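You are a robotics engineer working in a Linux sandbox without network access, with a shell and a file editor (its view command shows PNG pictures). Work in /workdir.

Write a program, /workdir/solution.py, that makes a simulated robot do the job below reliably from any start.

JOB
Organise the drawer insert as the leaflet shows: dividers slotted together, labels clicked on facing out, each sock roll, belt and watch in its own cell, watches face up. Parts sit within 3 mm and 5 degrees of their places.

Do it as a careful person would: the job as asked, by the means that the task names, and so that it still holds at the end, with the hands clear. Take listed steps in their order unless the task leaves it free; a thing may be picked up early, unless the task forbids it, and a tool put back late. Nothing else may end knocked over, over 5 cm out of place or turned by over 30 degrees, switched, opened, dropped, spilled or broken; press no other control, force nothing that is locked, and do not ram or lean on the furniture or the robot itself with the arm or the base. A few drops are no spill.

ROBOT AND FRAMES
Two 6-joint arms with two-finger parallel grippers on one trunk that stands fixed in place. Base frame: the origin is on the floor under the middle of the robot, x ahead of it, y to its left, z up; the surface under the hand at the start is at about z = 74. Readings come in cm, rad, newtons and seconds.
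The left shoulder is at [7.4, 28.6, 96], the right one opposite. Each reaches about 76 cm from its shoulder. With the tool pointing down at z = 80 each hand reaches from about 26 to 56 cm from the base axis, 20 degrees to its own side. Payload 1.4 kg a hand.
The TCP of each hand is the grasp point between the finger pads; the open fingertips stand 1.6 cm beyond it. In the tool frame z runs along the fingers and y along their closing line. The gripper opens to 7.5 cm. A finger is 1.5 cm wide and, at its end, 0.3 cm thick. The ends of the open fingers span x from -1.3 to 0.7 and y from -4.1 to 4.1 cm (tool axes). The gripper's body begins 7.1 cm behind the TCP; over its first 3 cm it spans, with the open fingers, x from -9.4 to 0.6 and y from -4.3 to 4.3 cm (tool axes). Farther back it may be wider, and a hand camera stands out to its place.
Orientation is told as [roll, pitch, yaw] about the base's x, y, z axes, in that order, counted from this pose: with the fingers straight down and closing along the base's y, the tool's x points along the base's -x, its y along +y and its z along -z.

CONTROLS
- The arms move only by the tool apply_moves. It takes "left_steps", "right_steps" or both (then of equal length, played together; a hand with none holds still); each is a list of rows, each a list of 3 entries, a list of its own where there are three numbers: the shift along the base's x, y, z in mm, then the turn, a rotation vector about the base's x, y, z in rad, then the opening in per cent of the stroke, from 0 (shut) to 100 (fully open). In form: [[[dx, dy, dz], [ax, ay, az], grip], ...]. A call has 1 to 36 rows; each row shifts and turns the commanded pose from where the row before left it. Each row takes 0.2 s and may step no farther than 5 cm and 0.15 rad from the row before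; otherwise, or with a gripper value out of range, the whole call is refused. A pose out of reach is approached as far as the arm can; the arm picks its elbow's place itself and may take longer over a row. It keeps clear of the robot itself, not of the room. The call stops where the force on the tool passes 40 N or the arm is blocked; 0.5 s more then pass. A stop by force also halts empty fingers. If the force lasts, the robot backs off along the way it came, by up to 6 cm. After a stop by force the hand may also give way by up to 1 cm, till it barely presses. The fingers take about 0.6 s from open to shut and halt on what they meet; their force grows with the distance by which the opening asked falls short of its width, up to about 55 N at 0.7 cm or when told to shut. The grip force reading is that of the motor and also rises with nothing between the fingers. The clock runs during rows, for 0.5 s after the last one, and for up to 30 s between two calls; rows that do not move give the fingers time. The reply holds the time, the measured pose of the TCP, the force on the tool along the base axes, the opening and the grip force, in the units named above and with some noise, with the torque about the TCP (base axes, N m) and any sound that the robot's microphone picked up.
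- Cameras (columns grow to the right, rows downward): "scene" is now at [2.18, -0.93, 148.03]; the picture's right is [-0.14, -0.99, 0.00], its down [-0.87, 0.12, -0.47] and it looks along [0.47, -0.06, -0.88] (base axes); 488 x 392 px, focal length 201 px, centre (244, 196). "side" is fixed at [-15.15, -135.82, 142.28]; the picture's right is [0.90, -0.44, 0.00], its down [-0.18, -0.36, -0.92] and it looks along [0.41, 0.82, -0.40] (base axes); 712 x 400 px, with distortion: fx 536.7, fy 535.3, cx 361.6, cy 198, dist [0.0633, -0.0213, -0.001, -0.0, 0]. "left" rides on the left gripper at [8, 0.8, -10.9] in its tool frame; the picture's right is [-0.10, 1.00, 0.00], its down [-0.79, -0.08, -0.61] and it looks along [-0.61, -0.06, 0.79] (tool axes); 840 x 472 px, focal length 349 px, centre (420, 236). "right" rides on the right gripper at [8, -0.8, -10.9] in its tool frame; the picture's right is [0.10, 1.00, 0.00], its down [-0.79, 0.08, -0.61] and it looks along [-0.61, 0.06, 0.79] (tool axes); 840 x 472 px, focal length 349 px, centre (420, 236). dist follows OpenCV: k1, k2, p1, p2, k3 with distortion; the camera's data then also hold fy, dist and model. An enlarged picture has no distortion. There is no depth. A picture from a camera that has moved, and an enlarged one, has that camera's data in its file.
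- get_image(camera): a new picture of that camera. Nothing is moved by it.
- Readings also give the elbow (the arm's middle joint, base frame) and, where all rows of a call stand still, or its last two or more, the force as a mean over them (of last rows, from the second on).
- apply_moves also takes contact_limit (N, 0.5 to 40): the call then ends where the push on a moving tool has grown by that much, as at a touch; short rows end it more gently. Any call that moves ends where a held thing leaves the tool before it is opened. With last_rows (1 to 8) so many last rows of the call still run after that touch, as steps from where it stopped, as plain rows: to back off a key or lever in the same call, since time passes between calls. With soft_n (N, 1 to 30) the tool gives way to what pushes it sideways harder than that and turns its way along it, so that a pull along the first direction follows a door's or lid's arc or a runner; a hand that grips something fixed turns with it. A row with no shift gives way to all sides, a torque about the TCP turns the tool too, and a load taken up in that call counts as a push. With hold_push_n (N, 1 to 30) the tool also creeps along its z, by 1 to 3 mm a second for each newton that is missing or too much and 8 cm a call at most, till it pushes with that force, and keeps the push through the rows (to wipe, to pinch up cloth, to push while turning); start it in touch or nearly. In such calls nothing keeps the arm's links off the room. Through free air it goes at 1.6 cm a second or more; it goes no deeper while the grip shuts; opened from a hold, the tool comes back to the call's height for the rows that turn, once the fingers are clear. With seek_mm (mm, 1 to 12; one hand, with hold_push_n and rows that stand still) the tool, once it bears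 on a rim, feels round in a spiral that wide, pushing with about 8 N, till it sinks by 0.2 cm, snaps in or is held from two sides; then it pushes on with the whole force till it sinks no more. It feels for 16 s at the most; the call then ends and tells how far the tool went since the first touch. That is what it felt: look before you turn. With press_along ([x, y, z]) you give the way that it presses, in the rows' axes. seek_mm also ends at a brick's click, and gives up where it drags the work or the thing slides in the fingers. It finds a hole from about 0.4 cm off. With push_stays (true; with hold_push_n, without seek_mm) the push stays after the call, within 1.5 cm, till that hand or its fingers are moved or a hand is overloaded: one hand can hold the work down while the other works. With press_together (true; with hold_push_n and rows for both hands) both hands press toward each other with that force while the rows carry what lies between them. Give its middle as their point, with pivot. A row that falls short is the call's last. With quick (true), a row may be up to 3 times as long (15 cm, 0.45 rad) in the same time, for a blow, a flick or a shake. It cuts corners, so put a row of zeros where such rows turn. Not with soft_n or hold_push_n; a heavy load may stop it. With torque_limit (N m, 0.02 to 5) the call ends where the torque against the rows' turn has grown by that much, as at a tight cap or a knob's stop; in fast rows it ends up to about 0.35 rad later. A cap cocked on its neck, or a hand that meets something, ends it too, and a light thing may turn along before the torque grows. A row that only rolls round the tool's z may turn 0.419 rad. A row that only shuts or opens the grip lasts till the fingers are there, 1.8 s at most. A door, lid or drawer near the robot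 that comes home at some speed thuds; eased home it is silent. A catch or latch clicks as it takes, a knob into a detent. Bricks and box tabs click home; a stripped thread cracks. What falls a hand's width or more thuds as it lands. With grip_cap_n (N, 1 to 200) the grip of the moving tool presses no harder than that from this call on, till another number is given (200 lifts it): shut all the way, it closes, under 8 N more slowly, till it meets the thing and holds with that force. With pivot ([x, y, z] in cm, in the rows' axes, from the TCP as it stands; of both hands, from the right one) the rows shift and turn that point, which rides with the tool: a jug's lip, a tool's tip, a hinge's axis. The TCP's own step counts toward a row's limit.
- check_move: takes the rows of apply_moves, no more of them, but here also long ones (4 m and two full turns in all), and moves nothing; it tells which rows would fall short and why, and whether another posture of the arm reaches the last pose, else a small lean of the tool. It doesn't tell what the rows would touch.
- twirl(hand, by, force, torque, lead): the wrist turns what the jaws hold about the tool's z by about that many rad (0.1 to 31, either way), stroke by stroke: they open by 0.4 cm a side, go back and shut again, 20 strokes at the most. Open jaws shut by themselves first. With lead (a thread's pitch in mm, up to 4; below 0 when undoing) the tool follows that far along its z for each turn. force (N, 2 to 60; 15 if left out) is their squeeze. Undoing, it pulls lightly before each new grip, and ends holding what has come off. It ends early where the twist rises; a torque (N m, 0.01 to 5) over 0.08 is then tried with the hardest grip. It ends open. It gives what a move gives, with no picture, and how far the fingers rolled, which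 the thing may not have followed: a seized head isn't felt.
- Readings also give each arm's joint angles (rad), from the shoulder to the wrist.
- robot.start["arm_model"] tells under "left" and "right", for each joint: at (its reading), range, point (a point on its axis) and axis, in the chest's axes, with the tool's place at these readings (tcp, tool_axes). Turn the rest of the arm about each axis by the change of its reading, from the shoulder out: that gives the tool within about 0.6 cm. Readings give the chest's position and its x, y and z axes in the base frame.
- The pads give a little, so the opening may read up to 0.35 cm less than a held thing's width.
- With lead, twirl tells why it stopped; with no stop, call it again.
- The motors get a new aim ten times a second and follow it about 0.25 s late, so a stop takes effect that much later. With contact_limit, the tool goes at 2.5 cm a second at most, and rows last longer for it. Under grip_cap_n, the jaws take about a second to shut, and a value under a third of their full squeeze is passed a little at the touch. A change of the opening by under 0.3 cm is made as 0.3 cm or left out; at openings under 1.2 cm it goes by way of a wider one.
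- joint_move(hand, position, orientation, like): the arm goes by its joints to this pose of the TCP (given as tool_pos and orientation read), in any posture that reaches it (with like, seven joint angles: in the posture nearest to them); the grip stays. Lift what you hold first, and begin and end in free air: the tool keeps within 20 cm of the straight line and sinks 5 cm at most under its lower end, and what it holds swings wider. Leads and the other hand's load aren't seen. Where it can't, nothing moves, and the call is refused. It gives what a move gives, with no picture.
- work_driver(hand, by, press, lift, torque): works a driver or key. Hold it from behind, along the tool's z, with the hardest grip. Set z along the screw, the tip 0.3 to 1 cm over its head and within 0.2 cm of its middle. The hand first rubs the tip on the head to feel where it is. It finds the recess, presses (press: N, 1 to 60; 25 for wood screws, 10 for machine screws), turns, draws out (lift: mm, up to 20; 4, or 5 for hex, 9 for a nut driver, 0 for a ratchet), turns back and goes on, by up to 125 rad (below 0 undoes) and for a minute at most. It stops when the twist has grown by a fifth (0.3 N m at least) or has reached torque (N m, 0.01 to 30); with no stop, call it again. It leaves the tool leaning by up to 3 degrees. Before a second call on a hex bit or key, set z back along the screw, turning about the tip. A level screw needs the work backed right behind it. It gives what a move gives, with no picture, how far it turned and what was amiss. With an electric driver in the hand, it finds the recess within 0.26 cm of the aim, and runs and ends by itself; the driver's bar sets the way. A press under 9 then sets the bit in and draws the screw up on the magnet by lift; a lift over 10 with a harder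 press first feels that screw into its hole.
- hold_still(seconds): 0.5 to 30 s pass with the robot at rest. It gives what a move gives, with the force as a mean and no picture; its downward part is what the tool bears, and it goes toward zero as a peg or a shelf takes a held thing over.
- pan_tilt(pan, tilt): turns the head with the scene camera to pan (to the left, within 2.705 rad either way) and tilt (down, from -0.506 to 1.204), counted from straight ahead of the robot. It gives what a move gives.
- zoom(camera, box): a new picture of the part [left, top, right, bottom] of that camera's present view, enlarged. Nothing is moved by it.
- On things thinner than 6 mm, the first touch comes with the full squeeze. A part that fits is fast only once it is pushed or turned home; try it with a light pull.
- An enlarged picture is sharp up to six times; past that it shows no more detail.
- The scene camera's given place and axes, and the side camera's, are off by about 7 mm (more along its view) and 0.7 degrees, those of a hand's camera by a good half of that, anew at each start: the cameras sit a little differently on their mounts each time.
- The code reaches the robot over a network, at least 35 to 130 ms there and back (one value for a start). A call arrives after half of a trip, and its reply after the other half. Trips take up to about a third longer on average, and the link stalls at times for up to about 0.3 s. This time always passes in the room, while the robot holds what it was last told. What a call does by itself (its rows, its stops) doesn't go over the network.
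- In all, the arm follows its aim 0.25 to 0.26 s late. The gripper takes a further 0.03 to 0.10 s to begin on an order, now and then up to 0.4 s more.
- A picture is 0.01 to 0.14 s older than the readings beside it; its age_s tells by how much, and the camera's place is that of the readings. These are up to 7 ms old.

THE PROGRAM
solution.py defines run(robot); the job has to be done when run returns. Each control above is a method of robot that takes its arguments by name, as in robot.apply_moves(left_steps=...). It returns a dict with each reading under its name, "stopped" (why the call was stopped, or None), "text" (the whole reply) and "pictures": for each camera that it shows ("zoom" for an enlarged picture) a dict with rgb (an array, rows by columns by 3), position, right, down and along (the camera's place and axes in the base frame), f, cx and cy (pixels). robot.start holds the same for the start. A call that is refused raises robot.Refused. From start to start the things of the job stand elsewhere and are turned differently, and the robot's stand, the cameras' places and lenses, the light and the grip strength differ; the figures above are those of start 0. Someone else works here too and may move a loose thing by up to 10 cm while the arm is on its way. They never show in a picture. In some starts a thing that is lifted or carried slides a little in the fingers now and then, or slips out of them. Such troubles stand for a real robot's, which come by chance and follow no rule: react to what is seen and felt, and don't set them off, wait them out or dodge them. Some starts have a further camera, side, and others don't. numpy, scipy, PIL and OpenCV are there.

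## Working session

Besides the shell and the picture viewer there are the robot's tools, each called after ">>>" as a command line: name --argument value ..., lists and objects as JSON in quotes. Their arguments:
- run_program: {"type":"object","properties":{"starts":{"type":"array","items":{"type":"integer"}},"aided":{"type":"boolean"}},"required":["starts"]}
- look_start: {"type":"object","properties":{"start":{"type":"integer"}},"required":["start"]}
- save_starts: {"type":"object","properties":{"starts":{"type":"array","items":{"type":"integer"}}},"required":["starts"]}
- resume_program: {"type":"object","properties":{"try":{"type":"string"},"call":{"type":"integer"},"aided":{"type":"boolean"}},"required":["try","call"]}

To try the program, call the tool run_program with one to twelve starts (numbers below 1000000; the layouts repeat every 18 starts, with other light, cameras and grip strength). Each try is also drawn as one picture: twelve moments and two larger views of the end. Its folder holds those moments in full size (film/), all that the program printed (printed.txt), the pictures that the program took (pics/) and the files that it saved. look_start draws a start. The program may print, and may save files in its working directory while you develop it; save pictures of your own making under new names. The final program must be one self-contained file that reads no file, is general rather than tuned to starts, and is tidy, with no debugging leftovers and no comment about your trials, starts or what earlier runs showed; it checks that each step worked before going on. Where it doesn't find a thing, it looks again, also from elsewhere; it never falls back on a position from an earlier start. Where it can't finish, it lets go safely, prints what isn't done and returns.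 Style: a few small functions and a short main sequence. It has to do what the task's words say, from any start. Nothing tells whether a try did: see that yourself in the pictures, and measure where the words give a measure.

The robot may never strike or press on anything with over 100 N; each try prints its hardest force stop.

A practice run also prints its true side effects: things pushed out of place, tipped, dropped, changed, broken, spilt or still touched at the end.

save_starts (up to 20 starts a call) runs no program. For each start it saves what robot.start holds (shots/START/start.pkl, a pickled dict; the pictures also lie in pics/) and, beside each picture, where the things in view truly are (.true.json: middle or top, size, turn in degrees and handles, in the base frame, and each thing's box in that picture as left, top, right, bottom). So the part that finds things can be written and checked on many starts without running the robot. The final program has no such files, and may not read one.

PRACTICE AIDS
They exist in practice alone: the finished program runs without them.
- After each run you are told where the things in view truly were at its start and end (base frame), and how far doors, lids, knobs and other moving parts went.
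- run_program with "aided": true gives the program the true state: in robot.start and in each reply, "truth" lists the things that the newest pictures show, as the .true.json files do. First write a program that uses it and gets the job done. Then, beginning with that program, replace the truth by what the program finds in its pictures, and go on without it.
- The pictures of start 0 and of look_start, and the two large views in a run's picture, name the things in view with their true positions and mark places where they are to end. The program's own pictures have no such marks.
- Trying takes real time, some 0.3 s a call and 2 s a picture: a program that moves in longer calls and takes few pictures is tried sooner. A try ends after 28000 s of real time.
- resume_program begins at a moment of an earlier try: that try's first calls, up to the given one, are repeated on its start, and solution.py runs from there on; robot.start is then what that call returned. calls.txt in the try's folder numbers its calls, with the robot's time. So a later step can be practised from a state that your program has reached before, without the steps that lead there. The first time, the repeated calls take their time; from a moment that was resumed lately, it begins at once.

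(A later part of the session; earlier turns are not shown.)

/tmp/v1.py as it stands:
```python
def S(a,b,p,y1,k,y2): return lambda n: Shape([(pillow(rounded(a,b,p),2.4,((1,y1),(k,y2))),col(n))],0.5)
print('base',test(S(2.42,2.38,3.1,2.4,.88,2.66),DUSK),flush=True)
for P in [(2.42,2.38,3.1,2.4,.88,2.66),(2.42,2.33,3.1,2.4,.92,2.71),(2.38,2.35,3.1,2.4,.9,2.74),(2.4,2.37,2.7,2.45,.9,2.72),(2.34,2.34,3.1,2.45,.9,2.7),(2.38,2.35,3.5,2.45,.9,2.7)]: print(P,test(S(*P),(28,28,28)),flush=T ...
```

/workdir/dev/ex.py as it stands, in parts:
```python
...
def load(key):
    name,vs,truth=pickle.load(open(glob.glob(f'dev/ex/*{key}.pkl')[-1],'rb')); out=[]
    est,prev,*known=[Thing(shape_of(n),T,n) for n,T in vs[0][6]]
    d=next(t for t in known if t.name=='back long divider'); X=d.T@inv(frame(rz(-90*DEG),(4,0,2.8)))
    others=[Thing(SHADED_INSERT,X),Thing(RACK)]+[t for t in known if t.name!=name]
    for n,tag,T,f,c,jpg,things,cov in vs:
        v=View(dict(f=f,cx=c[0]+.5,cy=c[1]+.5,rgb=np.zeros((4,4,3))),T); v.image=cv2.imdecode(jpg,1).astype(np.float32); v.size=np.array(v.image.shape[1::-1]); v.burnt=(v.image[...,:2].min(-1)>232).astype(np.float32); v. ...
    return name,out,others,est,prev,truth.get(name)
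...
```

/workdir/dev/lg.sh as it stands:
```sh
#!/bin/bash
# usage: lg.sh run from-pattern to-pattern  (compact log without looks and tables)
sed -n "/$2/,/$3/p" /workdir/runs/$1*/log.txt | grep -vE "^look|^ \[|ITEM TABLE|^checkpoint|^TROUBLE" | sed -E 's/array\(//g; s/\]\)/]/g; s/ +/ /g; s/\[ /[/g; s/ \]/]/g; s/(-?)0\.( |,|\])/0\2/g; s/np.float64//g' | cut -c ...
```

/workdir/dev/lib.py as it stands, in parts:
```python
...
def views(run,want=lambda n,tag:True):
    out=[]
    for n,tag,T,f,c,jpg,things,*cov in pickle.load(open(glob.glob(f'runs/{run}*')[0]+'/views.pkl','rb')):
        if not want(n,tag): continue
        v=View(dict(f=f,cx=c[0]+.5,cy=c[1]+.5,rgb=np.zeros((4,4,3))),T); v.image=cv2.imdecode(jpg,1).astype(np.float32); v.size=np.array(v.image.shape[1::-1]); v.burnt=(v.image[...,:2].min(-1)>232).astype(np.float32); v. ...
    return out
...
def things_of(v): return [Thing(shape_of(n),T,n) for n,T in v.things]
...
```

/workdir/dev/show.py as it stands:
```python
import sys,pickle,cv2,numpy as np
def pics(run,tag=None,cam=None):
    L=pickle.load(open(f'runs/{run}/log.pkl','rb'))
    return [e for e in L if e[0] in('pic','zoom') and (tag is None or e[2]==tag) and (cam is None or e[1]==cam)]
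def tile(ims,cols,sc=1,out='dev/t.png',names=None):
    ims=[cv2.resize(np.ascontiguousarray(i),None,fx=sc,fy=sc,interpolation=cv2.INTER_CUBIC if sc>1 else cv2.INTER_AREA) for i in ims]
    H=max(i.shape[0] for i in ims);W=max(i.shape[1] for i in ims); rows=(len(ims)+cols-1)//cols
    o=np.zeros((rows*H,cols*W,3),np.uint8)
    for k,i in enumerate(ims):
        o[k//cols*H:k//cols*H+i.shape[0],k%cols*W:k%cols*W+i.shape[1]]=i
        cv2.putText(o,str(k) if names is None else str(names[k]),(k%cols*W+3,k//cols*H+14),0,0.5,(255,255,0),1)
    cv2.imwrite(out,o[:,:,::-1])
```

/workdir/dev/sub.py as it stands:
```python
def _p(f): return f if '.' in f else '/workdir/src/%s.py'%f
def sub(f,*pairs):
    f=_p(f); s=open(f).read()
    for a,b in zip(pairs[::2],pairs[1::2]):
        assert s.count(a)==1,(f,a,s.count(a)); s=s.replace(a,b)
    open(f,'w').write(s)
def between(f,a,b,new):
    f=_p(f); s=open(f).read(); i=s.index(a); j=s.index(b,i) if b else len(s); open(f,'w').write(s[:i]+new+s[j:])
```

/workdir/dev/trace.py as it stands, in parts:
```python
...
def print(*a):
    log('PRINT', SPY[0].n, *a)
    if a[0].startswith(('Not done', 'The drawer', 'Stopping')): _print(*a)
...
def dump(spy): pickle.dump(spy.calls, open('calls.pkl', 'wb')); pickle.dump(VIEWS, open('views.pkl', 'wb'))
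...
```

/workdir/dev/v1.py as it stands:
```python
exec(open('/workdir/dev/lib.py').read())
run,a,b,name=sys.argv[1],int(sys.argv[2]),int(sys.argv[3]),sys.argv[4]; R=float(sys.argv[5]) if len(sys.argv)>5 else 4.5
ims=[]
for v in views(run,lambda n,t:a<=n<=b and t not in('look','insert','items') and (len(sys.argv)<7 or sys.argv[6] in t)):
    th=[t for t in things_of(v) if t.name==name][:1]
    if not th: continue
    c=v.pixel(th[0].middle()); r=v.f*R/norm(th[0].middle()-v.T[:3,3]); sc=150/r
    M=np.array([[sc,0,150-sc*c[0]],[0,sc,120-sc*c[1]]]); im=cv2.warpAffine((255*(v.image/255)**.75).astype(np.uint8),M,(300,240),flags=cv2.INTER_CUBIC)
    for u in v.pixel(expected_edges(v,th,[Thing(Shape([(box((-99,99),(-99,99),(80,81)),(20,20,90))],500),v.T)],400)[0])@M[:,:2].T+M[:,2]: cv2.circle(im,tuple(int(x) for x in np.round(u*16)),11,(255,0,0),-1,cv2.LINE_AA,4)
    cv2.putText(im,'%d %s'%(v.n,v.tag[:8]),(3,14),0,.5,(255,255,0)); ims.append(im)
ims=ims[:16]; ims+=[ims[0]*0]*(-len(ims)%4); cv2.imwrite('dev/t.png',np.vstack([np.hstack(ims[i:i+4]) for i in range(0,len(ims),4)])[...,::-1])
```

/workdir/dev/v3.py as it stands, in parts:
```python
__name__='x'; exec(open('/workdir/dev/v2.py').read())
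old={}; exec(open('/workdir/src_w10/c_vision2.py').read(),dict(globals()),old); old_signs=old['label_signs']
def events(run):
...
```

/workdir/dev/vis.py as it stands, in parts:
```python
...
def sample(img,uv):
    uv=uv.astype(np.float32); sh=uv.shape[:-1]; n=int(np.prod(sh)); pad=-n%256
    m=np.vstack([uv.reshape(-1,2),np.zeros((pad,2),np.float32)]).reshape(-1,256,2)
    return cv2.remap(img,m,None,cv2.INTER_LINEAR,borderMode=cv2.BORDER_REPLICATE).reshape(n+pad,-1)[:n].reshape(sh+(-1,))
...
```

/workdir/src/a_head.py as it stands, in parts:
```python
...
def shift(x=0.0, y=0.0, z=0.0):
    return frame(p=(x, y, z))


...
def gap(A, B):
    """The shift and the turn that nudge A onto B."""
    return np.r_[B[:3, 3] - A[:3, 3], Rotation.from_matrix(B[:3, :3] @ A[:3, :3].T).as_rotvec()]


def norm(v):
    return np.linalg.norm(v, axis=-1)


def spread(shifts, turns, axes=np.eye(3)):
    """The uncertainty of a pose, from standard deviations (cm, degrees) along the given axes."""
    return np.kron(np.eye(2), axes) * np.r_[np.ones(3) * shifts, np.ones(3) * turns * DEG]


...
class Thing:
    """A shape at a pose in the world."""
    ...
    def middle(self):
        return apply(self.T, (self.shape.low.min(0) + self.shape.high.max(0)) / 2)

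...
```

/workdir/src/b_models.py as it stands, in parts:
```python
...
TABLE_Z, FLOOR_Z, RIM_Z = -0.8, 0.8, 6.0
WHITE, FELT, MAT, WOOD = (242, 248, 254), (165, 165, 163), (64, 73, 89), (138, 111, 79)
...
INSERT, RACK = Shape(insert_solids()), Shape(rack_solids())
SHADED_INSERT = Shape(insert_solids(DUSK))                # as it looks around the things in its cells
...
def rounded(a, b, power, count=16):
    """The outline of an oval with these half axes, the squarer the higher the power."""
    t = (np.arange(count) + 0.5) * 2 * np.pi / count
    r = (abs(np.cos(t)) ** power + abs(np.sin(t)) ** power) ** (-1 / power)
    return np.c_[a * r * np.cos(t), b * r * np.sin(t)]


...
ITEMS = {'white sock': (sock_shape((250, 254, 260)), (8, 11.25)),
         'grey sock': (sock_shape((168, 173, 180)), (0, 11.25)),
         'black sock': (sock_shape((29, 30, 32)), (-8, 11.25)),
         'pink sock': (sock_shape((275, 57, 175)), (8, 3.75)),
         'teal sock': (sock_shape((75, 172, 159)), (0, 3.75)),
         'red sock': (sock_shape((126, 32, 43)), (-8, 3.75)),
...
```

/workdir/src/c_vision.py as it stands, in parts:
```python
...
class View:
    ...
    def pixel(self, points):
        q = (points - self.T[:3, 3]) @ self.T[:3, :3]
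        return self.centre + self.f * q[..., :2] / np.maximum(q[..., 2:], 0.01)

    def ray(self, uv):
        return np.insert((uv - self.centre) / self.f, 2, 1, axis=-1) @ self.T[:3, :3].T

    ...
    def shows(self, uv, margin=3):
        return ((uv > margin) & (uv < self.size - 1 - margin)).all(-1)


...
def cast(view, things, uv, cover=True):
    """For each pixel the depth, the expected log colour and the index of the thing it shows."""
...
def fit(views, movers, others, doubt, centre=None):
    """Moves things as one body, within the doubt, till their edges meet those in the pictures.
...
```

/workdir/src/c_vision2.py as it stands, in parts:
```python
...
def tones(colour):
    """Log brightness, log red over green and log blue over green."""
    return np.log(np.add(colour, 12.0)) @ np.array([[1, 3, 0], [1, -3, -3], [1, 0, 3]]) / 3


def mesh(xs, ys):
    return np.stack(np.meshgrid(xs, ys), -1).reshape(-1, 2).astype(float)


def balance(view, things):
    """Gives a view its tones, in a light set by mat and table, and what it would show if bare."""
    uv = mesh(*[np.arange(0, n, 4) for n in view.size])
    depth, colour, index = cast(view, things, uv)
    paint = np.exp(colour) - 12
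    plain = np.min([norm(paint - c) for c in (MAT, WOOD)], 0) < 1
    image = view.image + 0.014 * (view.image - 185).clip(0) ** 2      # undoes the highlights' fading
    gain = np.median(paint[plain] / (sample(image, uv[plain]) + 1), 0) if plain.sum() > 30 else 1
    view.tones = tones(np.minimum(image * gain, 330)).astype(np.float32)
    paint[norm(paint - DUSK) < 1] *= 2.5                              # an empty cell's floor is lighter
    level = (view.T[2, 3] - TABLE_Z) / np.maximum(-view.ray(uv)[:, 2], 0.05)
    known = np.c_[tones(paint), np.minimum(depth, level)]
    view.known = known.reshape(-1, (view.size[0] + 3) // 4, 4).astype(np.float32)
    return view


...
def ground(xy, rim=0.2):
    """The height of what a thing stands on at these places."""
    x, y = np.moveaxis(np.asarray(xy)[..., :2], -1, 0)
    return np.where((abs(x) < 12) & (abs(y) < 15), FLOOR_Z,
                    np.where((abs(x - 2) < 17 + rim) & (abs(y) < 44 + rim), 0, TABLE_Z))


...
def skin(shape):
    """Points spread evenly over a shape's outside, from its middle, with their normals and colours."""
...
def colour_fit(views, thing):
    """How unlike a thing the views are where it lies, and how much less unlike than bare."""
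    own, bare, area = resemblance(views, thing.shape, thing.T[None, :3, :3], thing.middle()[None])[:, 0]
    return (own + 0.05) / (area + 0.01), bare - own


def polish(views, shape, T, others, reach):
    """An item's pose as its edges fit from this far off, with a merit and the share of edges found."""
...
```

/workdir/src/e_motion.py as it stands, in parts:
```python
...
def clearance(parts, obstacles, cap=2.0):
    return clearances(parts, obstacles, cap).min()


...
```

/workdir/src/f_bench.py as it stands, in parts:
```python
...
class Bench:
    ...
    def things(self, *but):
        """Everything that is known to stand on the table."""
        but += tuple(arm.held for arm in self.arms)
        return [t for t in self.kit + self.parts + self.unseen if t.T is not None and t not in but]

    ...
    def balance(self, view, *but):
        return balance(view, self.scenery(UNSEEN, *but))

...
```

```bash
cd /workdir; dev/lg.sh 037_start121 "MOVE black belt" "PRINT 835" 150 | tail -22; echo; dev/lg.sh 037_start119 "MOVE grey sock" "PRINT 847" 150 | grep -v "^ item [^g]" | tail -14;  python dev/v1.py 037_start121 780 836 "black belt" 5.5; cp dev/t.png dev/t1.png;  python dev/v1.py 037_start119 790 815 "grey sock" 5.5 examine; cp dev/t.png dev/t2.png; python dev/v1.py 037_start123 960 1000 "black belt" 5.5 examine; python -c "
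import cv2, numpy as np
cv2.imwrite('dev/t.png', np.vstack([cv2.imread('dev/t%s.png' % k)[:480] for k in ('1','2','')]))"
```

```text
 examined 755 black belt [0.61 0.57] [-4.36 -24.09 1.62] up 1.00
 judged black belt 23.82 0.0 False
MOVE black belt 755 left 5.7 from [-4.36 -24.09 0] [yaw -58 lean 20] to [8. -3.75 1.4] [yaw -45 lean 20] set_down t 1540.0
 item black belt [0.87 0.75] at [-4.36 -24.11 0] [0 -0.02 0] [0 0 1.]
 picked 767 width 5.59 of 5.7 force 18.4 [-0.05 -0.1 -0.03]
 insert 0.83 [-0.02 -0.02 -0.04]
 measure black belt (0.53, [-0.18, -0.06, 0.07], [-0.1, -0.1, 0]) (0.46, [-0.04, 0.03, 0.06], [0, 0, 0])
 set down [-0.08 0.03 -0.08] [0.13 0.16 0.01]
 room 0.13
 insert 0.84 [-0.02 -0.01 -0.02]
 item black belt [0.08 0.25] at [8.07 -3.5 0.72] [0.07 0.25 -0.08] [2. 1. -2.]
 examined 799 black belt [0.08 0.25] [8.08 -3.56 2.21] up 1.00
 insert 0.8 [-0.02 -0.01 -0.02]
 item brown belt [0.93 0.73] at [-11.08 -21.98 0.03] [-0.04 -0.08 0] [1. -1. 5.]
 item cream belt [1.09 0.93] at [-2.25 -30.98 -0.02] [0.06 -0.08 0] [0 0 -1.]
 item gold watch [0.88 0.69] at [15.05 -22.01 0.02] [0.02 -0.01 0] [0 -1. -1.]
 item blue watch [1.02 0.91] at [-11.93 -41.13 -0.17] [0.06 -0.07 0] [0 1. 1.]
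 item red watch [1.02 0.89] at [6.45 -30.86 -0.06] [0.07 -0.08 0.01] [-1. 0 -1.]
 found black belt 0.6 [-0.35 13.9]
 item black belt [-0.8 -0.75] at [-0.01 14.57 0.87] [0.34 0.67 0.07] [2. 3. 20]
 examined 835 black belt [0.13 0.27] [-6.88 12.22 7.04] up 1.00
PRINT 835 black belt: it was not found

 insert 0.84 [-0.01 0.03 -0.11]
 measure grey sock (0.67, [0.05, 0 , -0.02], [-0.2, 0 , 0]) (0.63, [0.04, 0 , -0.02], [0, 0, 0])
 set down [0.03 -0.04 -0.08] [-0.2 0.02 -0.14]
 room 0.46
 insert 0.82 [-0.01 0.03 -0.11]
 item grey sock [0.33 0.46] at [-0.04 -3.83 0.83] [-0.04 -0.08 0.03] [1. 1. -1.]
 examined 810 grey sock [0.38 0.53] [-0.01 -3.83 3.27] up -1.00
 insert 0.83 [-0.01 0.03 -0.12]
 item gold watch [0.92 0.73] at [14.28 -24.8 -0.01] [-0.07 0.01 0] [0 0 1.]
 found grey sock 1.0 [23.95 -44.9]
 found blue watch 0.3 [0.6 -4.1]
 item grey sock [0.23 0.22] at [23.88 -45.01 -0.82] [-0.07 -0.11 -0.02] [1. 0 4.]
 examined 847 grey sock [0.25 0.18] [24.52 -43.22 1.41] up 1.00
PRINT 847 grey sock: it was not found
```

View /workdir/dev/t.png

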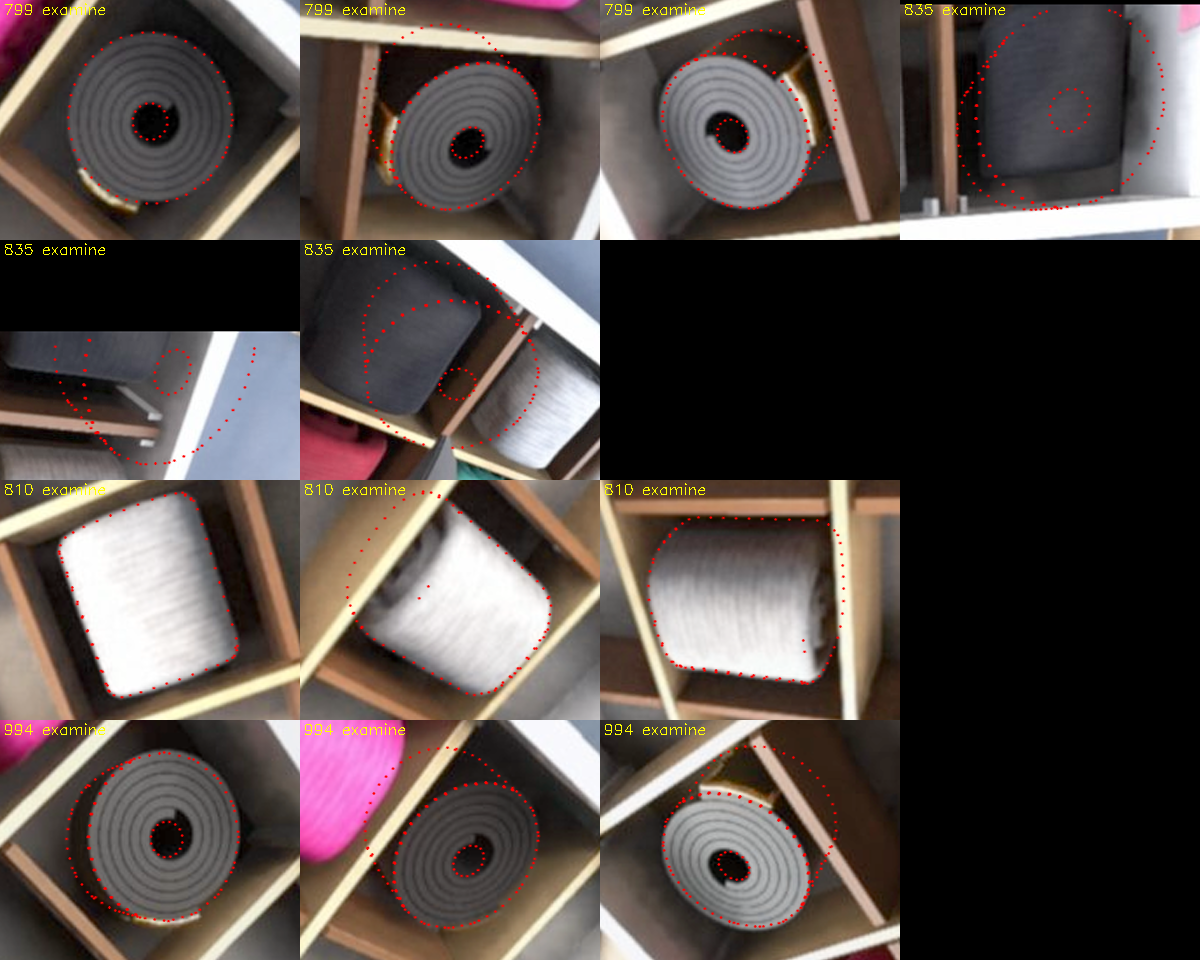

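```bash
cd /workdir; sed -n 20,60p dev/lib.py; sed -n '/^def fit(/,/^def anneal/p' src/c_vision.py | head -70; ls runs/03[013]_*/views.pkl | wc -l
```

```text
        if not want(n,tag): continue
        v=View(dict(f=f,cx=c[0]+.5,cy=c[1]+.5,rgb=np.zeros((4,4,3))),T); v.image=cv2.imdecode(jpg,1).astype(np.float32); v.size=np.array(v.image.shape[1::-1]); v.burnt=(v.image[...,:2].min(-1)>232).astype(np.float32); v.n,v.tag,v.things=n,tag,things; v.cover=[Thing(cshape(sol),U) for U,sol in cov[0]] if cov else []; out.append(v)
    return out
KIT=Shape(insert_solids()+rack_solids())
def rack(): return [Thing(KIT)]+[Thing(LONG if y<26 else SHORT,shift(2,y,2)) for y in RACK_Y]
def found(v,movers,others=[],sc=1):
    im=cv2.resize((255*(v.image/255)**0.8).astype(np.uint8),None,fx=sc,fy=sc,interpolation=cv2.INTER_CUBIC)
    P,N,C=expected_edges(v,movers,others,2000)
    if len(P)>1:
        e,cl=measure_edges(v,P,N,C,2); ok=cl*(abs(((e-v.pixel(P))*N).sum(1))<1.2)
        for u,o in zip((v.pixel(P)+.5)*sc-.5,ok): cv2.circle(im,tuple(int(x) for x in np.round(u*16)),18,(int(255*(1-o)),int(200*o),0),-1,cv2.LINE_AA,4)
    return im

_CS={}
def cshape(sol):
    k=np.vstack(sol).tobytes()
    if k not in _CS: _CS[k]=Shape([(c,BLACK) for c in sol],50)
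    return _CS[k]
def shape_of(n): return LABELS[n][0] if n in LABELS else ITEMS[n][0] if n in ITEMS else LONG if 'long' in n else SHORT
def things_of(v): return [Thing(shape_of(n),T,n) for n,T in v.things]
def log(*a): pass
def keep(*a): pass
def fit(views, movers, others, doubt, centre=None):
    """Moves things as one body, within the doubt, till their edges meet those in the pictures.

    Returns the share of the expected edges that were found, and the information on the pose.
    """
    start = [t.T for t in movers]
    centre = start[0][:3, 3] if centre is None else centre
    x, share, info = np.zeros(6), 0.0, np.zeros((6, 6))
    for stage in (2.5, 1.2, 0.5, 0.0):
        seen = []
        for view in views:
            points, normal, contrast = expected_edges(view, movers, others)
            if len(points) > 5:
                blur = np.median(norm(pixel_rates(view, points, normal, centre) @ doubt))
                reach = round(np.clip(stage * blur, 2, 2 + 4 * stage))
                seen.append((view, apply(start[0] @ inv(movers[0].T), points), normal, reach,
                             *measure_edges(view, points, normal, contrast, reach)))
        if not seen:
            break
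        for _ in range(4):
            move = nudge(np.eye(4), doubt @ x, centre)
            info, pull, found = np.zeros((6, 6)), np.zeros(6), np.zeros(2)
            for view, points, normal, reach, edge, clear in seen:
                points = apply(move, points)
                miss = ((edge - view.pixel(points)) * normal).sum(1)
                J = pixel_rates(view, points, normal, apply(move, centre))
                w = clear / (1 + (miss / (0.3 * reach)) ** 2) * min(1, 60 / len(miss)) / 0.4 ** 2
                info, pull = info + (J.T * w) @ J, pull + J.T @ (w * miss)
                hit = clear * (abs(miss) < 1.2)
                blind = np.prod([sample(view.burnt, view.pixel(points) + s * normal) for s in (-3, 3)], 0)
                found += hit.sum(), np.maximum(hit, 1 - 0.7 * blind).sum()
            x += np.linalg.solve(doubt.T @ info @ doubt + np.eye(6), doubt.T @ pull - x)
        share = found[0] / found[1]
        for thing, T in zip(movers, start):
            thing.T = nudge(T, doubt @ x, centre)
    return share, info


def anneal(score, size, count=500, rounds=8):
36
```

```bash
cd /workdir; cat > dev/e1.py <<'E'
# dataset of examinations: positives (true item) and negatives (empty places / other shapes)
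exec(open('/workdir/dev/lib.py').read())
def parts(views_, thing):
    points, normals, colours = skin(thing.shape); R = thing.T[:3,:3]
    points, normals = points @ R.T + thing.middle(), normals @ R.T
    exp = tones(colours * (0.58 + 0.42 * np.maximum(normals[..., 2:], -0.3))); out = []
    for v in views_:
        sight = v.T[:3,3] - points; w = (normals*sight).sum(-1)/norm(sight); uv = v.pixel(points)
        f, k = sample(v.tones, uv), sample(v.known, np.round(uv/4))
        ok = (w > .1) & (-sight @ v.T[:3,2] < k[:,3] + .3) & v.shows(uv, 0) & (normals[:,2] > .7)
        out.append(np.median((f-exp)[ok], 0) if ok.sum() > 5 else np.full(3, np.nan))
    return np.array(out)
def stats(vs, shape, T, others):
    t = Thing(shape, T)
    share = fit(vs, [t], others, spread([.2,.2,.03],[.75,.75,5]), t.middle())[0]
    return (share, *colour_fit(vs, t), clearance([t], others)), t
def groups(run, prefix):
    vs = views(run, lambda n, t: t.startswith(prefix))
    for n in sorted({v.n for v in vs}): yield n, [v for v in vs if v.n == n]
if __name__ == '__main__':
  rows = []
  for run in sorted(glob.glob('runs/03[137]_*'))[int(sys.argv[1])::2]:
    for n, vs in groups(run[5:] + '/', 'examine'):
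        th = things_of(vs[0]); best, prev = th[:2]
        others = [Thing(SHADED_INSERT), Thing(RACK)] + th[2:]
        for v in vs: balance(v, others)
        s, t = stats(vs, best.shape, best.T, others)
        rows.append((run[5:], n, best.name, 'pos', norm(best.middle()-prev.middle()), t.middle(), s, parts(vs, t)))
        cells = [np.array(c) for _, c in ITEMS.values()] + [best.middle()[:2] + 7*d for d in rounded(1,1,2,8) if (best.middle()[:2] + 7*d)[1] < -20]
        cells = [c for c in cells if all(norm(c - o.middle()[:2]) > 5 for o in th if o.name in ITEMS) and norm(c - best.middle()[:2]) < 9]
        for c in cells[:1]:
            T = shift(*c, ground(c)); f = max((polish(vs, best.shape, T, others + [best], r) for r in (0, .4)), key=lambda f: f.merit)
            s, t = stats(vs, best.shape, f.T, others + [best])
            rows.append((run[5:], n, best.name, 'neg', norm(gap(T, t.T)[:3]), t.middle(), s, parts(vs, t)))
    pickle.dump(rows, open('dev/e1_%s.pkl' % sys.argv[1], 'wb'))
E
export OMP_NUM_THREADS=1; (timeout 570 python dev/e1.py 0 & timeout 570 python dev/e1.py 1; wait) 2>&1 | tail -5; python -c "
import pickle
r=sum([pickle.load(open('/workdir/dev/e1_%d.pkl'%k,'rb')) for k in (0,1)],[]); print(len(r), len({x[0] for x in r}))"
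```

```text
                 ~~~~~~^^^^^^^^^^^^^^^^^^^^^^^^^^
  File "/workdir/dev/e1.py", line 18, in groups
    vs = views(run, lambda n, t: t.startswith(prefix))
  File "<string>", line 19, in views
NotADirectoryError: [Errno 20] Not a directory: 'runs/031_start85/ck_1029_blue_watch.pkl/views.pkl'Traceback (most recent call last):
  File "<string>", line 3, in <module>
    r=sum([pickle.load(open('/workdir/dev/e1_%d.pkl'%k,'rb')) for k in (0,1)],[]); print(len(r), len({x[0] for x in r}))
                       ~~~~^^^^^^^^^^^^^^^^^^^^^^^^^^^^^^^^^
FileNotFoundError: [Errno 2] No such file or directory: '/workdir/dev/e1_0.pkl'
```

```bash
cd /workdir; sed -i "s#groups(run\[5:\] + '/', #groups(run[5:], #" dev/e1.py; export OMP_NUM_THREADS=1; (timeout 570 python dev/e1.py 0 & timeout 570 python dev/e1.py 1; wait) 2>&1 | tail -5; cat > dev/e2.py <<'E'
import pickle, numpy as np
np.set_printoptions(precision=2, suppress=True, linewidth=190)
r=sum([pickle.load(open('/workdir/dev/e1_%d.pkl'%k,'rb')) for k in (0,1)],[]); print(len(r), len({x[0] for x in r}))
for name in sorted({x[2] for x in r}, key=lambda n: n.split()[::-1]):
    P=[x for x in r if x[2]==name and x[3]=='pos' and x[4]<0.8 and x[6][0]>.3 and x[6][3]>-.3]; N=[x for x in r if x[2]==name and x[3]=='neg']
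    p=np.array([x[6] for x in P]); n=np.array([x[6] for x in N]).reshape(-1,4); d=np.vstack([x[7] for x in P])
    print('%-11s'%name, len(P), 'edge', np.percentile(p[:,0],[0,5,50]), 'mis', np.percentile(p[:,1],[50,95,100]).round(1), 'gain', np.percentile(p[:,2],[0,5,50]).round(1), 'bright', np.nanpercentile(d[:,0],[2,50,98]).round(1),
      '| neg', len(N), len(N) and np.percentile(n[:,0],[50,95,100]), len(N) and np.percentile(n[:,1],[0,50]).round(1))
E
python dev/e2.py
```

```text
1268 35
black belt  62 edge [0.51 0.54 0.64] mis [3.4 6.  7.6] gain [-3.5 -2.7 -0.5] bright [-0.5 -0.   0.7] | neg 72 [0.14 0.33 0.39] [2.7 6.5]
brown belt  43 edge [0.59 0.64 0.75] mis [3.  4.5 4.8] gain [-0.2  0.3  1.3] bright [-0.7 -0.3  0.5] | neg 45 [0.13 0.3  0.61] [3.2 5.4]
cream belt  35 edge [0.68 0.7  0.77] mis [3.8 5.  5.5] gain [-1.9 -1.1  0.3] bright [-0.7 -0.2  0.2] | neg 35 [0.13 0.26 0.44] [3.4 7.3]
black sock  47 edge [0.53 0.6  0.7 ] mis [1.2 1.9 2.1] gain [0.  0.1 0.8] bright [-0.3 -0.1  0.3] | neg 51 [0.41 0.55 0.67] [3.5 5.8]
grey sock   62 edge [0.3  0.64 0.88] mis [2.3 5.8 6.6] gain [-2.9 -1.7  0.7] bright [-0.5 -0.2  0.6] | neg 73 [0.23 0.36 0.59] [3.5 6.5]
pink sock   45 edge [0.62 0.64 0.76] mis [2.3 3.4 3.8] gain [1.2 1.6 2.5] bright [-0.5 -0.3  0.1] | neg 46 [0.2  0.4  0.45] [6.9 8.9]
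red sock    42 edge [0.55 0.57 0.64] mis [1.4 2.2 3.2] gain [1.6 2.7 3.4] bright [-0.4 -0.1  0.6] | neg 41 [0.22 0.34 0.39] [7.9 8.9]
teal sock   44 edge [0.63 0.73 0.86] mis [1.9 2.9 3.2] gain [1.6 2.  3. ] bright [-0.4 -0.1  0.7] | neg 43 [0.22 0.35 0.38] [8.3 8.9]
white sock  69 edge [0.63 0.82 0.91] mis [2.9 4.5 4.9] gain [-0.8 -0.2  0.9] bright [-0.6 -0.2  0.3] | neg 69 [0.25 0.42 0.47] [4.3 8. ]
blue watch  58 edge [0.61 0.64 0.72] mis [3.3 3.9 4.2] gain [-0.5 -0.   1. ] bright [-0.5 -0.3  0.3] | neg 60 [0.07 0.12 0.18] [5.4 7.1]
gold watch  44 edge [0.55 0.56 0.66] mis [3.4 4.8 5. ] gain [-0.8 -0.5  0.3] bright [-0.5 -0.2  0.2] | neg 45 [0.11 0.19 0.41] [4.6 6.9]
red watch   37 edge [0.68 0.68 0.74] mis [3.3 3.9 4. ] gain [-0.4 -0.3  0.7] bright [-0.5 -0.3  0.2] | neg 0 0 0
```

```bash
cd /workdir; cat > dev/e3.py <<'E'
import pickle, numpy as np, cv2
r=sum([pickle.load(open('/workdir/dev/e1_%d.pkl'%k,'rb')) for k in (0,1)],[])
im=np.full((420,1000,3),255,np.uint8)
for k,(a,b) in enumerate(((0,9.5),(-7,5))):
    for e in np.arange(0,1.01,.1): cv2.line(im,(500*k,int(410-400*e)),(500*k+490,int(410-400*e)),(225,)*3); cv2.putText(im,'%.1f'%e,(500*k,int(410-400*e)),0,.35,(0,0,0))
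    for m in range(int(a),int(b)+1): u=500*k+int(20+470*(m-a)/(b-a)); cv2.line(im,(u,0),(u,410),(225,)*3); cv2.putText(im,str(m),(u,419),0,.35,(0,0,0))
    for x in r:
        e=x[6][0]-.5*max(0,abs(x[6][3])-.2); m=x[6][1+k]
        col=((0,0,255) if x[2]!='black sock' else (0,0,0)) if x[3]=='neg' else (0,160,0) if x[4]<.8 else (255,100,0)
        cv2.circle(im,(500*k+int(20+470*(m-a)/(b-a)),int(410-400*e)),2,col,-1)
cv2.imwrite('dev/t.png',im)
np.set_printoptions(precision=2, suppress=True, linewidth=190)
for x in r:
    if x[3]=='neg' and x[6][0]>.45 and x[2]!='black sock' or x[3]=='pos' and x[4]>.8 and .4<x[6][0] and (x[6][1]>4.5 or x[6][0]<.55): print(*x[:4], x[5].round(), np.array(x[6]))
E
python dev/e3.py
```

```text
031_start84 712 white sock neg [-1.  3.  3.] [ 0.47  6.76 -4.14 -0.39]
037_start119 983 grey sock neg [ 34. -51.   2.] [ 0.59  4.77 -1.81 -0.07]
037_start119 992 grey sock neg [ 36. -50.   2.] [ 0.5   5.17 -2.29  0.04]
037_start119 1233 grey sock pos [21. -5.  2.] [ 0.48  8.8  -1.65 -0.34]
037_start119 1281 grey sock pos [22. -7. -1.] [ 1.    5.    0.   -0.31]
037_start119 1288 grey sock pos [26. -2.  1.] [ 0.42  4.74 -0.39  0.02]
037_start119 1294 grey sock pos [30.  1.  2.] [ 0.66  8.93 -4.88  0.01]
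037_start119 1350 grey sock pos [16.  3.  1.] [ 0.42  2.   -0.22 -0.39]
037_start119 1518 black belt pos [10.  9.  6.] [ 0.42  5.86 -2.5  -0.89]
037_start119 1525 black belt pos [11. -2.  7.] [ 0.62  5.24 -0.53 -0.12]
037_start119 1533 black belt pos [ 8. -4.  2.] [ 0.64  4.83 -0.73 -0.1 ]
037_start119 1578 black belt pos [ 8. -4.  2.] [ 0.54  5.13 -1.75 -0.21]
037_start119 1586 black belt pos [ 9. -3.  4.] [ 0.44  6.07 -1.31 -0.2 ]
037_start121 1041 brown belt neg [ 8. -4.  2.] [ 0.47  6.41 -2.88 -0.04]
037_start121 1241 black belt pos [ 8. -4.  2.] [ 0.49  4.19 -0.88 -0.03]
037_start121 1291 black belt pos [ 8. -4.  2.] [ 0.52  4.31 -1.06  0.04]
037_start121 1341 black belt pos [ 8. -4.  2.] [ 0.48  4.24 -0.76  0.02]
037_start121 1437 black belt pos [ 8. -4.  3.] [ 0.47  4.93 -1.68 -0.13]
037_start121 1448 black belt pos [ 8. -4.  2.] [ 0.52  5.22 -1.82  0.05]
037_start121 1492 black belt pos [ 9. -3.  4.] [ 0.46  4.8  -1.25 -0.24]
037_start121 1534 black belt pos [ 37. -16.   2.] [ 0.43  4.29 -1.64  0.45]
037_start121 1584 black belt pos [-20.  37.   3.] [ 0.44  4.23 -1.15  0.71]
037_start123 1036 black belt pos [ 15. -12.   1.] [ 0.72  4.54 -0.   -0.48]
037_start123 1078 black belt pos [18. 13. -2.] [ 0.95  8.04 -0.89 -0.36]
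037_start123 1156 black belt pos [ 4. 10.  8.] [ 0.44  4.46 -1.32 -0.02]
037_start123 1235 brown belt neg [ 8. -4.  2.] [ 0.61  3.87 -0.41 -0.11]
037_start123 1504 black belt pos [-24. -13.   2.] [0.44 2.06 0.32 2.  ]
037_start123 1598 black belt pos [-20. -11.   2.] [ 0.48  3.59 -0.74  0.87]
```

View /workdir/dev/t.png

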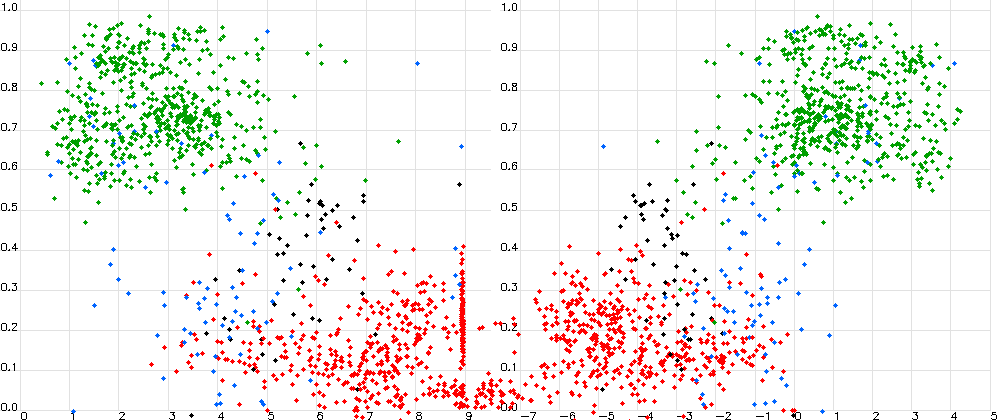

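```bash
cd /workdir; for r in runs/03[137]_*; do grep -B1 -E "^PRINT.*(sock|belt|watch): it is not where" $r/log.txt | grep "item" | sed -E "s/^ +item/${r:5}/; s/ +/ /g" | cut -c1-110; done; cat > dev/e4.py <<'E'
exec(open('/workdir/dev/e1.py').read().split("if __name__")[0])
rows=[]
for run in sorted(glob.glob('runs/03[37]_*'))[int(sys.argv[1])::2]:
    allv = views(run[5:], lambda n,t: t in ('confirm','look'))
    for a, v in zip(allv, allv[1:]):
        if v.tag != 'confirm' or v.things[0][0] not in ITEMS: continue
        best = things_of(v)[0]; th = things_of(a); prev = [t for t in th if t.name == best.name][0]
        others = [Thing(SHADED_INSERT), Thing(RACK)] + [t for t in th if t is not prev]
        balance(v, others)
        s, t = stats([v], best.shape, prev.T, others)
        rows.append((run[5:], v.n, best.name, 'pos', 0, t.middle(), s))
        cells = [best.middle()[:2] + 5*d for d in rounded(1,1,2,8) if (best.middle()[:2] + 5*d)[1] < -20]
        cells = [c for c in cells if all(norm(c - o.middle()[:2]) > 5.5 for o in others if o.name in ITEMS)]
        for c in cells[:1]:
            T = shift(*(c - prev.T[:2,3])) @ prev.T; f = max((polish([v], best.shape, T, others, r) for r in (0, .7, .7)), key=lambda f: f.merit)
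            s, t = stats([v], best.shape, f.T, others)
            if norm(gap(T, t.T)[:3]) < .8: rows.append((run[5:], v.n, best.name, 'neg', 0, t.middle(), s))
pickle.dump(rows, open('dev/e4_%s.pkl' % sys.argv[1], 'wb'))
E
export OMP_NUM_THREADS=1; (timeout 570 python dev/e4.py 0; timeout 570 python dev/e4.py 1) 2>&1 | tail -5; python - <<'E'
import pickle, numpy as np
np.set_printoptions(precision=2, suppress=True, linewidth=190)
r=sum([pickle.load(open('/workdir/dev/e4_%d.pkl'%k,'rb')) for k in (0,1)],[])
for name in sorted({x[2] for x in r}, key=lambda n: n.split()[::-1]):
    p,n=[np.array([x[6] for x in r if x[2]==name and x[3]==k]).reshape(-1,4) for k in ('pos','neg')]
    print('%-11s'%name, len(p), np.sort(p[:,0])[:4], 'mis', np.sort(p[:,1])[-3:].round(1), '| neg', len(n), np.sort(n[:,0])[-3:])
E
```

```text
033_start101 white sock [1.06 0.94] at [ 4.15 -20.05 0.08] [-2.15 1.93 0.01] [ 0. -2. 1.]
033_start101 blue watch [-0.13 0.18] at [-13.08 -44.68 -0.07] [ 0.08 -0.04 -0.01] [-2. 0. -2.]
033_start109 white sock [0.16 0.25] at [ 6.57 -22. -0.04] [ 0.16 -0.04 -0.1 ] [ 1. 3. -4.]
033_start109 white sock [0.09 0.23] at [ 6.38 -22.04 -0.01] [-0.07 0.03 -0.01] [ 1. -0. -2.]
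033_start96 pink sock [-1.55 -0.99] at [ -2.23 -22.05 0.06] [0. 0. 0.] [0. 0. 0.]
037_start112 black sock [1. 0.86] at [ 9.47 -40.32 -0.11] [ 3.11 -0.41 -0.03] [ 0. 1. -0.]
037_start119 white sock [-0.11 0.08] at [ 0.21 -4.06 0.87] [ 0.07 -0.15 0.07] [ 0. -2. -0.]
037_start119 white sock [0.13 0.29] at [ 0.19 -3.73 0.9 ] [0.01 0.21 0.1 ] [-2. -1. 1.]
037_start122 white sock [-0.29 0.01] at [ 0.14 -3.87 0.86] [0.04 0.02 0.06] [-1. -1. 0.]
037_start122 white sock [-0.26 0.02] at [ 0.11 -3.82 0.89] [-0. 0.07 0.09] [-1. -1. 0.]
037_start122 white sock [0.06 0.27] at [ 0.13 -3.89 0.84] [0.03 0.02 0.04] [-1. -1. 0.]
037_start122 white sock [-0.19 -0.01] at [ 0.09 -3.66 0.87] [-0.02 0.23 0.07] [-1. 1. -0.]
037_start122 white sock [-0.25 -0.05] at [ 0.06 -3.75 0.89] [-0.05 0.14 0.09] [-2. 1. -0.]
037_start122 gold watch [-0.11 0.15] at [ 10. -49.63 -0.8 ] [-0.07 0.09 0.02] [-1. 1. 0.]
037_start122 gold watch [-0.01 0.21] at [ 9.92 -49.7 -0.76] [-0.15 -0.11 0.04] [-2. 1. -4.]Traceback (most recent call last):
  File "<stdin>", line 3, in <module>
FileNotFoundError: [Errno 2] No such file or directory: '/workdir/dev/e4_1.pkl'
```

```bash
cd /workdir; sed -i "s/allv = views(run\[5:\], lambda n,t: t in ('confirm','look'))/ns = {e[0] for e in pickle.load(open(run+'\/views.pkl','rb')) if e[1]=='confirm'}; allv = views(run[5:], lambda n,t: n in ns and t in ('confirm','look'))/" dev/e4.py; export OMP_NUM_THREADS=1; time timeout 570 python dev/e4.py 1;  cat > dev/e5.py <<'E'
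import pickle, numpy as np
np.set_printoptions(precision=2, suppress=True, linewidth=190)
r=sum([pickle.load(open('/workdir/dev/e4_%d.pkl'%k,'rb')) for k in (0,1)],[])
for name in sorted({x[2] for x in r}, key=lambda n: n.split()[::-1]):
    p,n=[np.array([x[6] for x in r if x[2]==name and x[3]==k]).reshape(-1,4) for k in ('pos','neg')]
    print('%-11s'%name, len(p), np.sort(p[:,0])[:4], 'mis', np.sort(p[:,1])[-3:].round(1), '| neg', len(n), np.sort(n[:,0])[-3:])
E
python dev/e5.py
```

```text
black belt  28 [0.57 0.58 0.64 0.64] mis [3.7 3.8 4.9] | neg 4 [0.24 0.25 0.35]
brown belt  24 [0.49 0.5  0.51 0.55] mis [2.8 2.8 3.3] | neg 0 []
cream belt  23 [0.64 0.64 0.65 0.68] mis [2.5 2.5 3.1] | neg 0 []
black sock  28 [0.16 0.73 0.82 0.83] mis [2.7 3.3 5. ] | neg 3 [0.13 0.16 0.25]
grey sock   34 [0.55 0.61 0.61 0.63] mis [6.7 7.7 8.5] | neg 7 [0.36 0.36 0.4 ]
pink sock   28 [0.   0.59 0.64 0.65] mis [3.2 3.6 9. ] | neg 7 [0.25 0.26 0.28]
red sock    24 [0.73 0.88 0.89 0.9 ] mis [1.5 1.6 2.2] | neg 2 [0.1  0.12]
teal sock   26 [0.52 0.57 0.61 0.64] mis [2.8 3.3 3.8] | neg 14 [0.24 0.3  0.44]
white sock  46 [0.1  0.54 0.65 0.65] mis [8.8 8.9 8.9] | neg 5 [0.32 0.34 0.38]
blue watch  24 [0.47 0.57 0.57 0.59] mis [3.9 3.9 6. ] | neg 5 [0.06 0.08 0.11]
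gold watch  25 [0.39 0.42 0.43 0.43] mis [5.4 6.2 6.4] | neg 7 [0.18 0.19 0.19]
red watch   23 [0.31 0.69 0.73 0.73] mis [3.2 3.4 3.8] | neg 0 []
real	1m3.346s
user	1m3.090s
sys	0m1.003s
```

```bash
cd /workdir; cat > dev/e6.py <<'E'
exec(open('/workdir/dev/lib.py').read())
ims=[]
for run,a,b in (('037_start122',515,547),('037_start119',800,811),('037_start121',790,800)):
  for v in views(run, lambda n,t: t=='look' and a<=n<=b):
    things=[Thing(SHADED_INSERT), Thing(RACK)]+things_of(v)
    uv = mesh(*[np.arange(0, n, 4) for n in v.size]); depth, colour, index = cast(v, things, uv); paint=np.exp(colour)-12
    image = v.image + 0.014 * (v.image - 185).clip(0) ** 2; z=(v.T[:3,3]+v.ray(uv)*depth[:,None].clip(0,500))[:,2]
    out=[]
    for c,ok in ((MAT,True),(WOOD,True),(WHITE,abs(z-6)<.01)):
        m=(norm(paint-c)<1)&ok; out+=[m.sum(), np.median(paint[m]/(sample(image,uv[m])+1),0) if m.sum() else None]
    print(run[-3:],v.n,*out); ims.append(cv2.resize(v.image.astype(np.uint8),(280,157)))
ims=ims[:15]; ims+=[ims[0]*0]*(-len(ims)%5); cv2.imwrite('dev/t.png',np.vstack([np.hstack(ims[i:i+5]) for i in range(0,len(ims),5)])[...,::-1])
E
python dev/e6.py
```

```text
122 525 1474 [0.66 0.66 0.66] 3078 [1.28 1.08 0.78] 784 [0.77 0.77 0.79]
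122 528 1720 [0.85 0.84 0.82] 299 [1.21 1.21 1.2 ] 604 [0.89 0.89 0.9 ]
122 530 122 [0.67 0.73 0.74] 1598 [1.37 1.12 0.77] 473 [0.85 0.85 0.86]
122 533 275 [0.68 0.69 0.7 ] 2651 [1.41 1.17 0.83] 685 [0.86 0.87 0.87]
122 539 2428 [0.96 0.92 0.89] 350 [1.09 1.07 0.99] 743 [0.89 0.9  0.9 ]
122 541 160 [0.7  0.73 0.74] 1839 [0.9  0.74 0.54] 529 [0.85 0.85 0.86]
122 543 1634 [1.05 1.09 1.11] 1331 [1.5  1.32 1.13] 767 [0.89 0.87 0.84]
122 546 217 [0.63 0.68 0.72] 2331 [1.3  1.09 0.77] 621 [0.77 0.78 0.8 ]
119 804 406 [0.61 0.64 0.68] 3368 [0.98 0.85 0.65] 496 [0.76 0.78 0.8 ]
119 807 559 [0.7  0.76 0.82] 1258 [1.18 1.05 0.85] 376 [0.77 0.79 0.8 ]
119 810 1071 [0.68 0.72 0.77] 1138 [1.05 1.01 0.96] 437 [0.82 0.82 0.85]
121 794 2719 [0.71 0.7  0.67] 3062 [1.16 1.17 1.13] 573 [0.79 0.79 0.8 ]
121 796 38 [0.47 0.52 0.57] 1954 [1.1  0.99 0.75] 417 [0.88 0.89 0.89]
121 799 100 [0.34 0.36 0.35] 2056 [1.34 1.13 0.8 ] 334 [0.76 0.78 0.8 ]
```

View /workdir/dev/t.png

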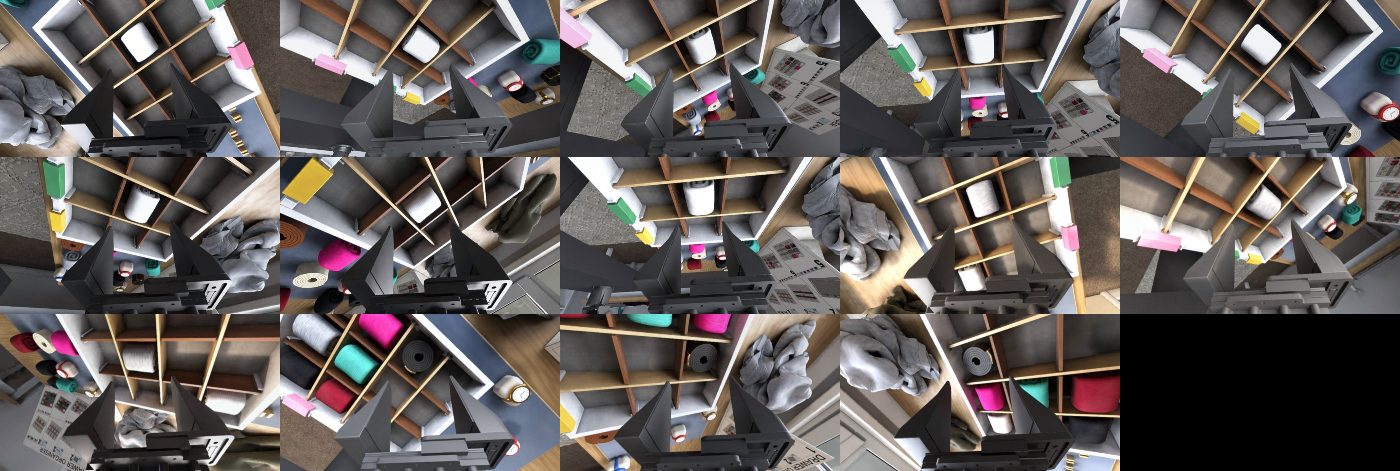

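```bash
cd /workdir; python - <<'E'
exec(open('dev/sub.py').read())
sub('c_vision2', '''in a light set by mat and table, and what''', '''in a light set by mat, table and rim, and what''',
"""    plain = np.min([norm(paint - c) for c in (MAT, WOOD)], 0) < 1
""", """    x, _, z = (view.T[:3, 3] + view.ray(uv) * depth.clip(0, 200)[:, None]).T
    mat, wood, white = [norm(paint - c) < 1 for c in (MAT, WOOD, WHITE)]
    plain = mat | wood & (x < 23) | white & (abs(z - RIM_Z) < 0.05)
""")
E
cp dev/e1_0.pkl dev/e1_0.old; cp dev/e1_1.pkl dev/e1_1.old; export OMP_NUM_THREADS=1; (timeout 570 python dev/e1.py 0 & timeout 570 python dev/e1.py 1; wait) 2>&1 | tail -5; python dev/e2.py
```

```text
1268 35
black belt  62 edge [0.51 0.54 0.64] mis [1.9 2.9 3.1] gain [-1.2 -0.8 -0.2] bright [-0.4 -0.   0.6] | neg 72 [0.14 0.32 0.4 ] [1.9 3.5]
brown belt  43 edge [0.59 0.64 0.75] mis [2.4 4.3 4.7] gain [-0.1  0.4  1.5] bright [-0.7 -0.3  0.7] | neg 45 [0.14 0.3  0.61] [4.5 6.3]
cream belt  35 edge [0.68 0.7  0.77] mis [1.9 2.8 3.3] gain [0.  1.1 2.1] bright [-0.6 -0.2  0.2] | neg 35 [0.12 0.2  0.29] [6.  6.9]
black sock  47 edge [0.53 0.6  0.7 ] mis [1.  1.6 1.8] gain [0.3 0.4 1. ] bright [-0.3 -0.   0.2] | neg 51 [0.38 0.55 0.67] [3.1 5.6]
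grey sock   62 edge [0.3  0.64 0.88] mis [1.8 2.8 3.3] gain [-0.7 -0.2  1.4] bright [-0.5 -0.2  0.6] | neg 73 [0.24 0.39 0.59] [1.8 5.7]
pink sock   45 edge [0.62 0.64 0.76] mis [2.2 3.2 3.6] gain [1.3 1.7 2.7] bright [-0.6 -0.3 -0. ] | neg 46 [0.21 0.35 0.45] [6.9 8.9]
red sock    42 edge [0.55 0.57 0.64] mis [1.3 1.7 2.8] gain [2.  3.2 3.6] bright [-0.4 -0.   0.6] | neg 41 [0.22 0.31 0.38] [7.9 8.9]
teal sock   44 edge [0.63 0.73 0.86] mis [1.5 2.4 2.8] gain [2.1 2.5 3.4] bright [-0.4 -0.   0.7] | neg 43 [0.22 0.35 0.38] [8.1 8.9]
white sock  69 edge [0.63 0.82 0.91] mis [1.9 3.1 3.8] gain [-0.5 -0.1  1.9] bright [-0.6 -0.2  0.3] | neg 69 [0.25 0.4  0.47] [6.1 7.7]
blue watch  58 edge [0.61 0.64 0.72] mis [3.1 3.7 4.1] gain [-0.5  0.   1.1] bright [-0.5 -0.3  0.2] | neg 60 [0.07 0.13 0.18] [4.9 7.1]
gold watch  44 edge [0.55 0.56 0.66] mis [2.9 3.4 3.7] gain [-0.1 -0.   0.7] bright [-0.5 -0.2  0.1] | neg 45 [0.11 0.22 0.41] [4.2 7. ]
red watch   37 edge [0.68 0.68 0.74] mis [3.  3.6 3.9] gain [-0.2 -0.   1. ] bright [-0.5 -0.2  0.2] | neg 0 0 0
```

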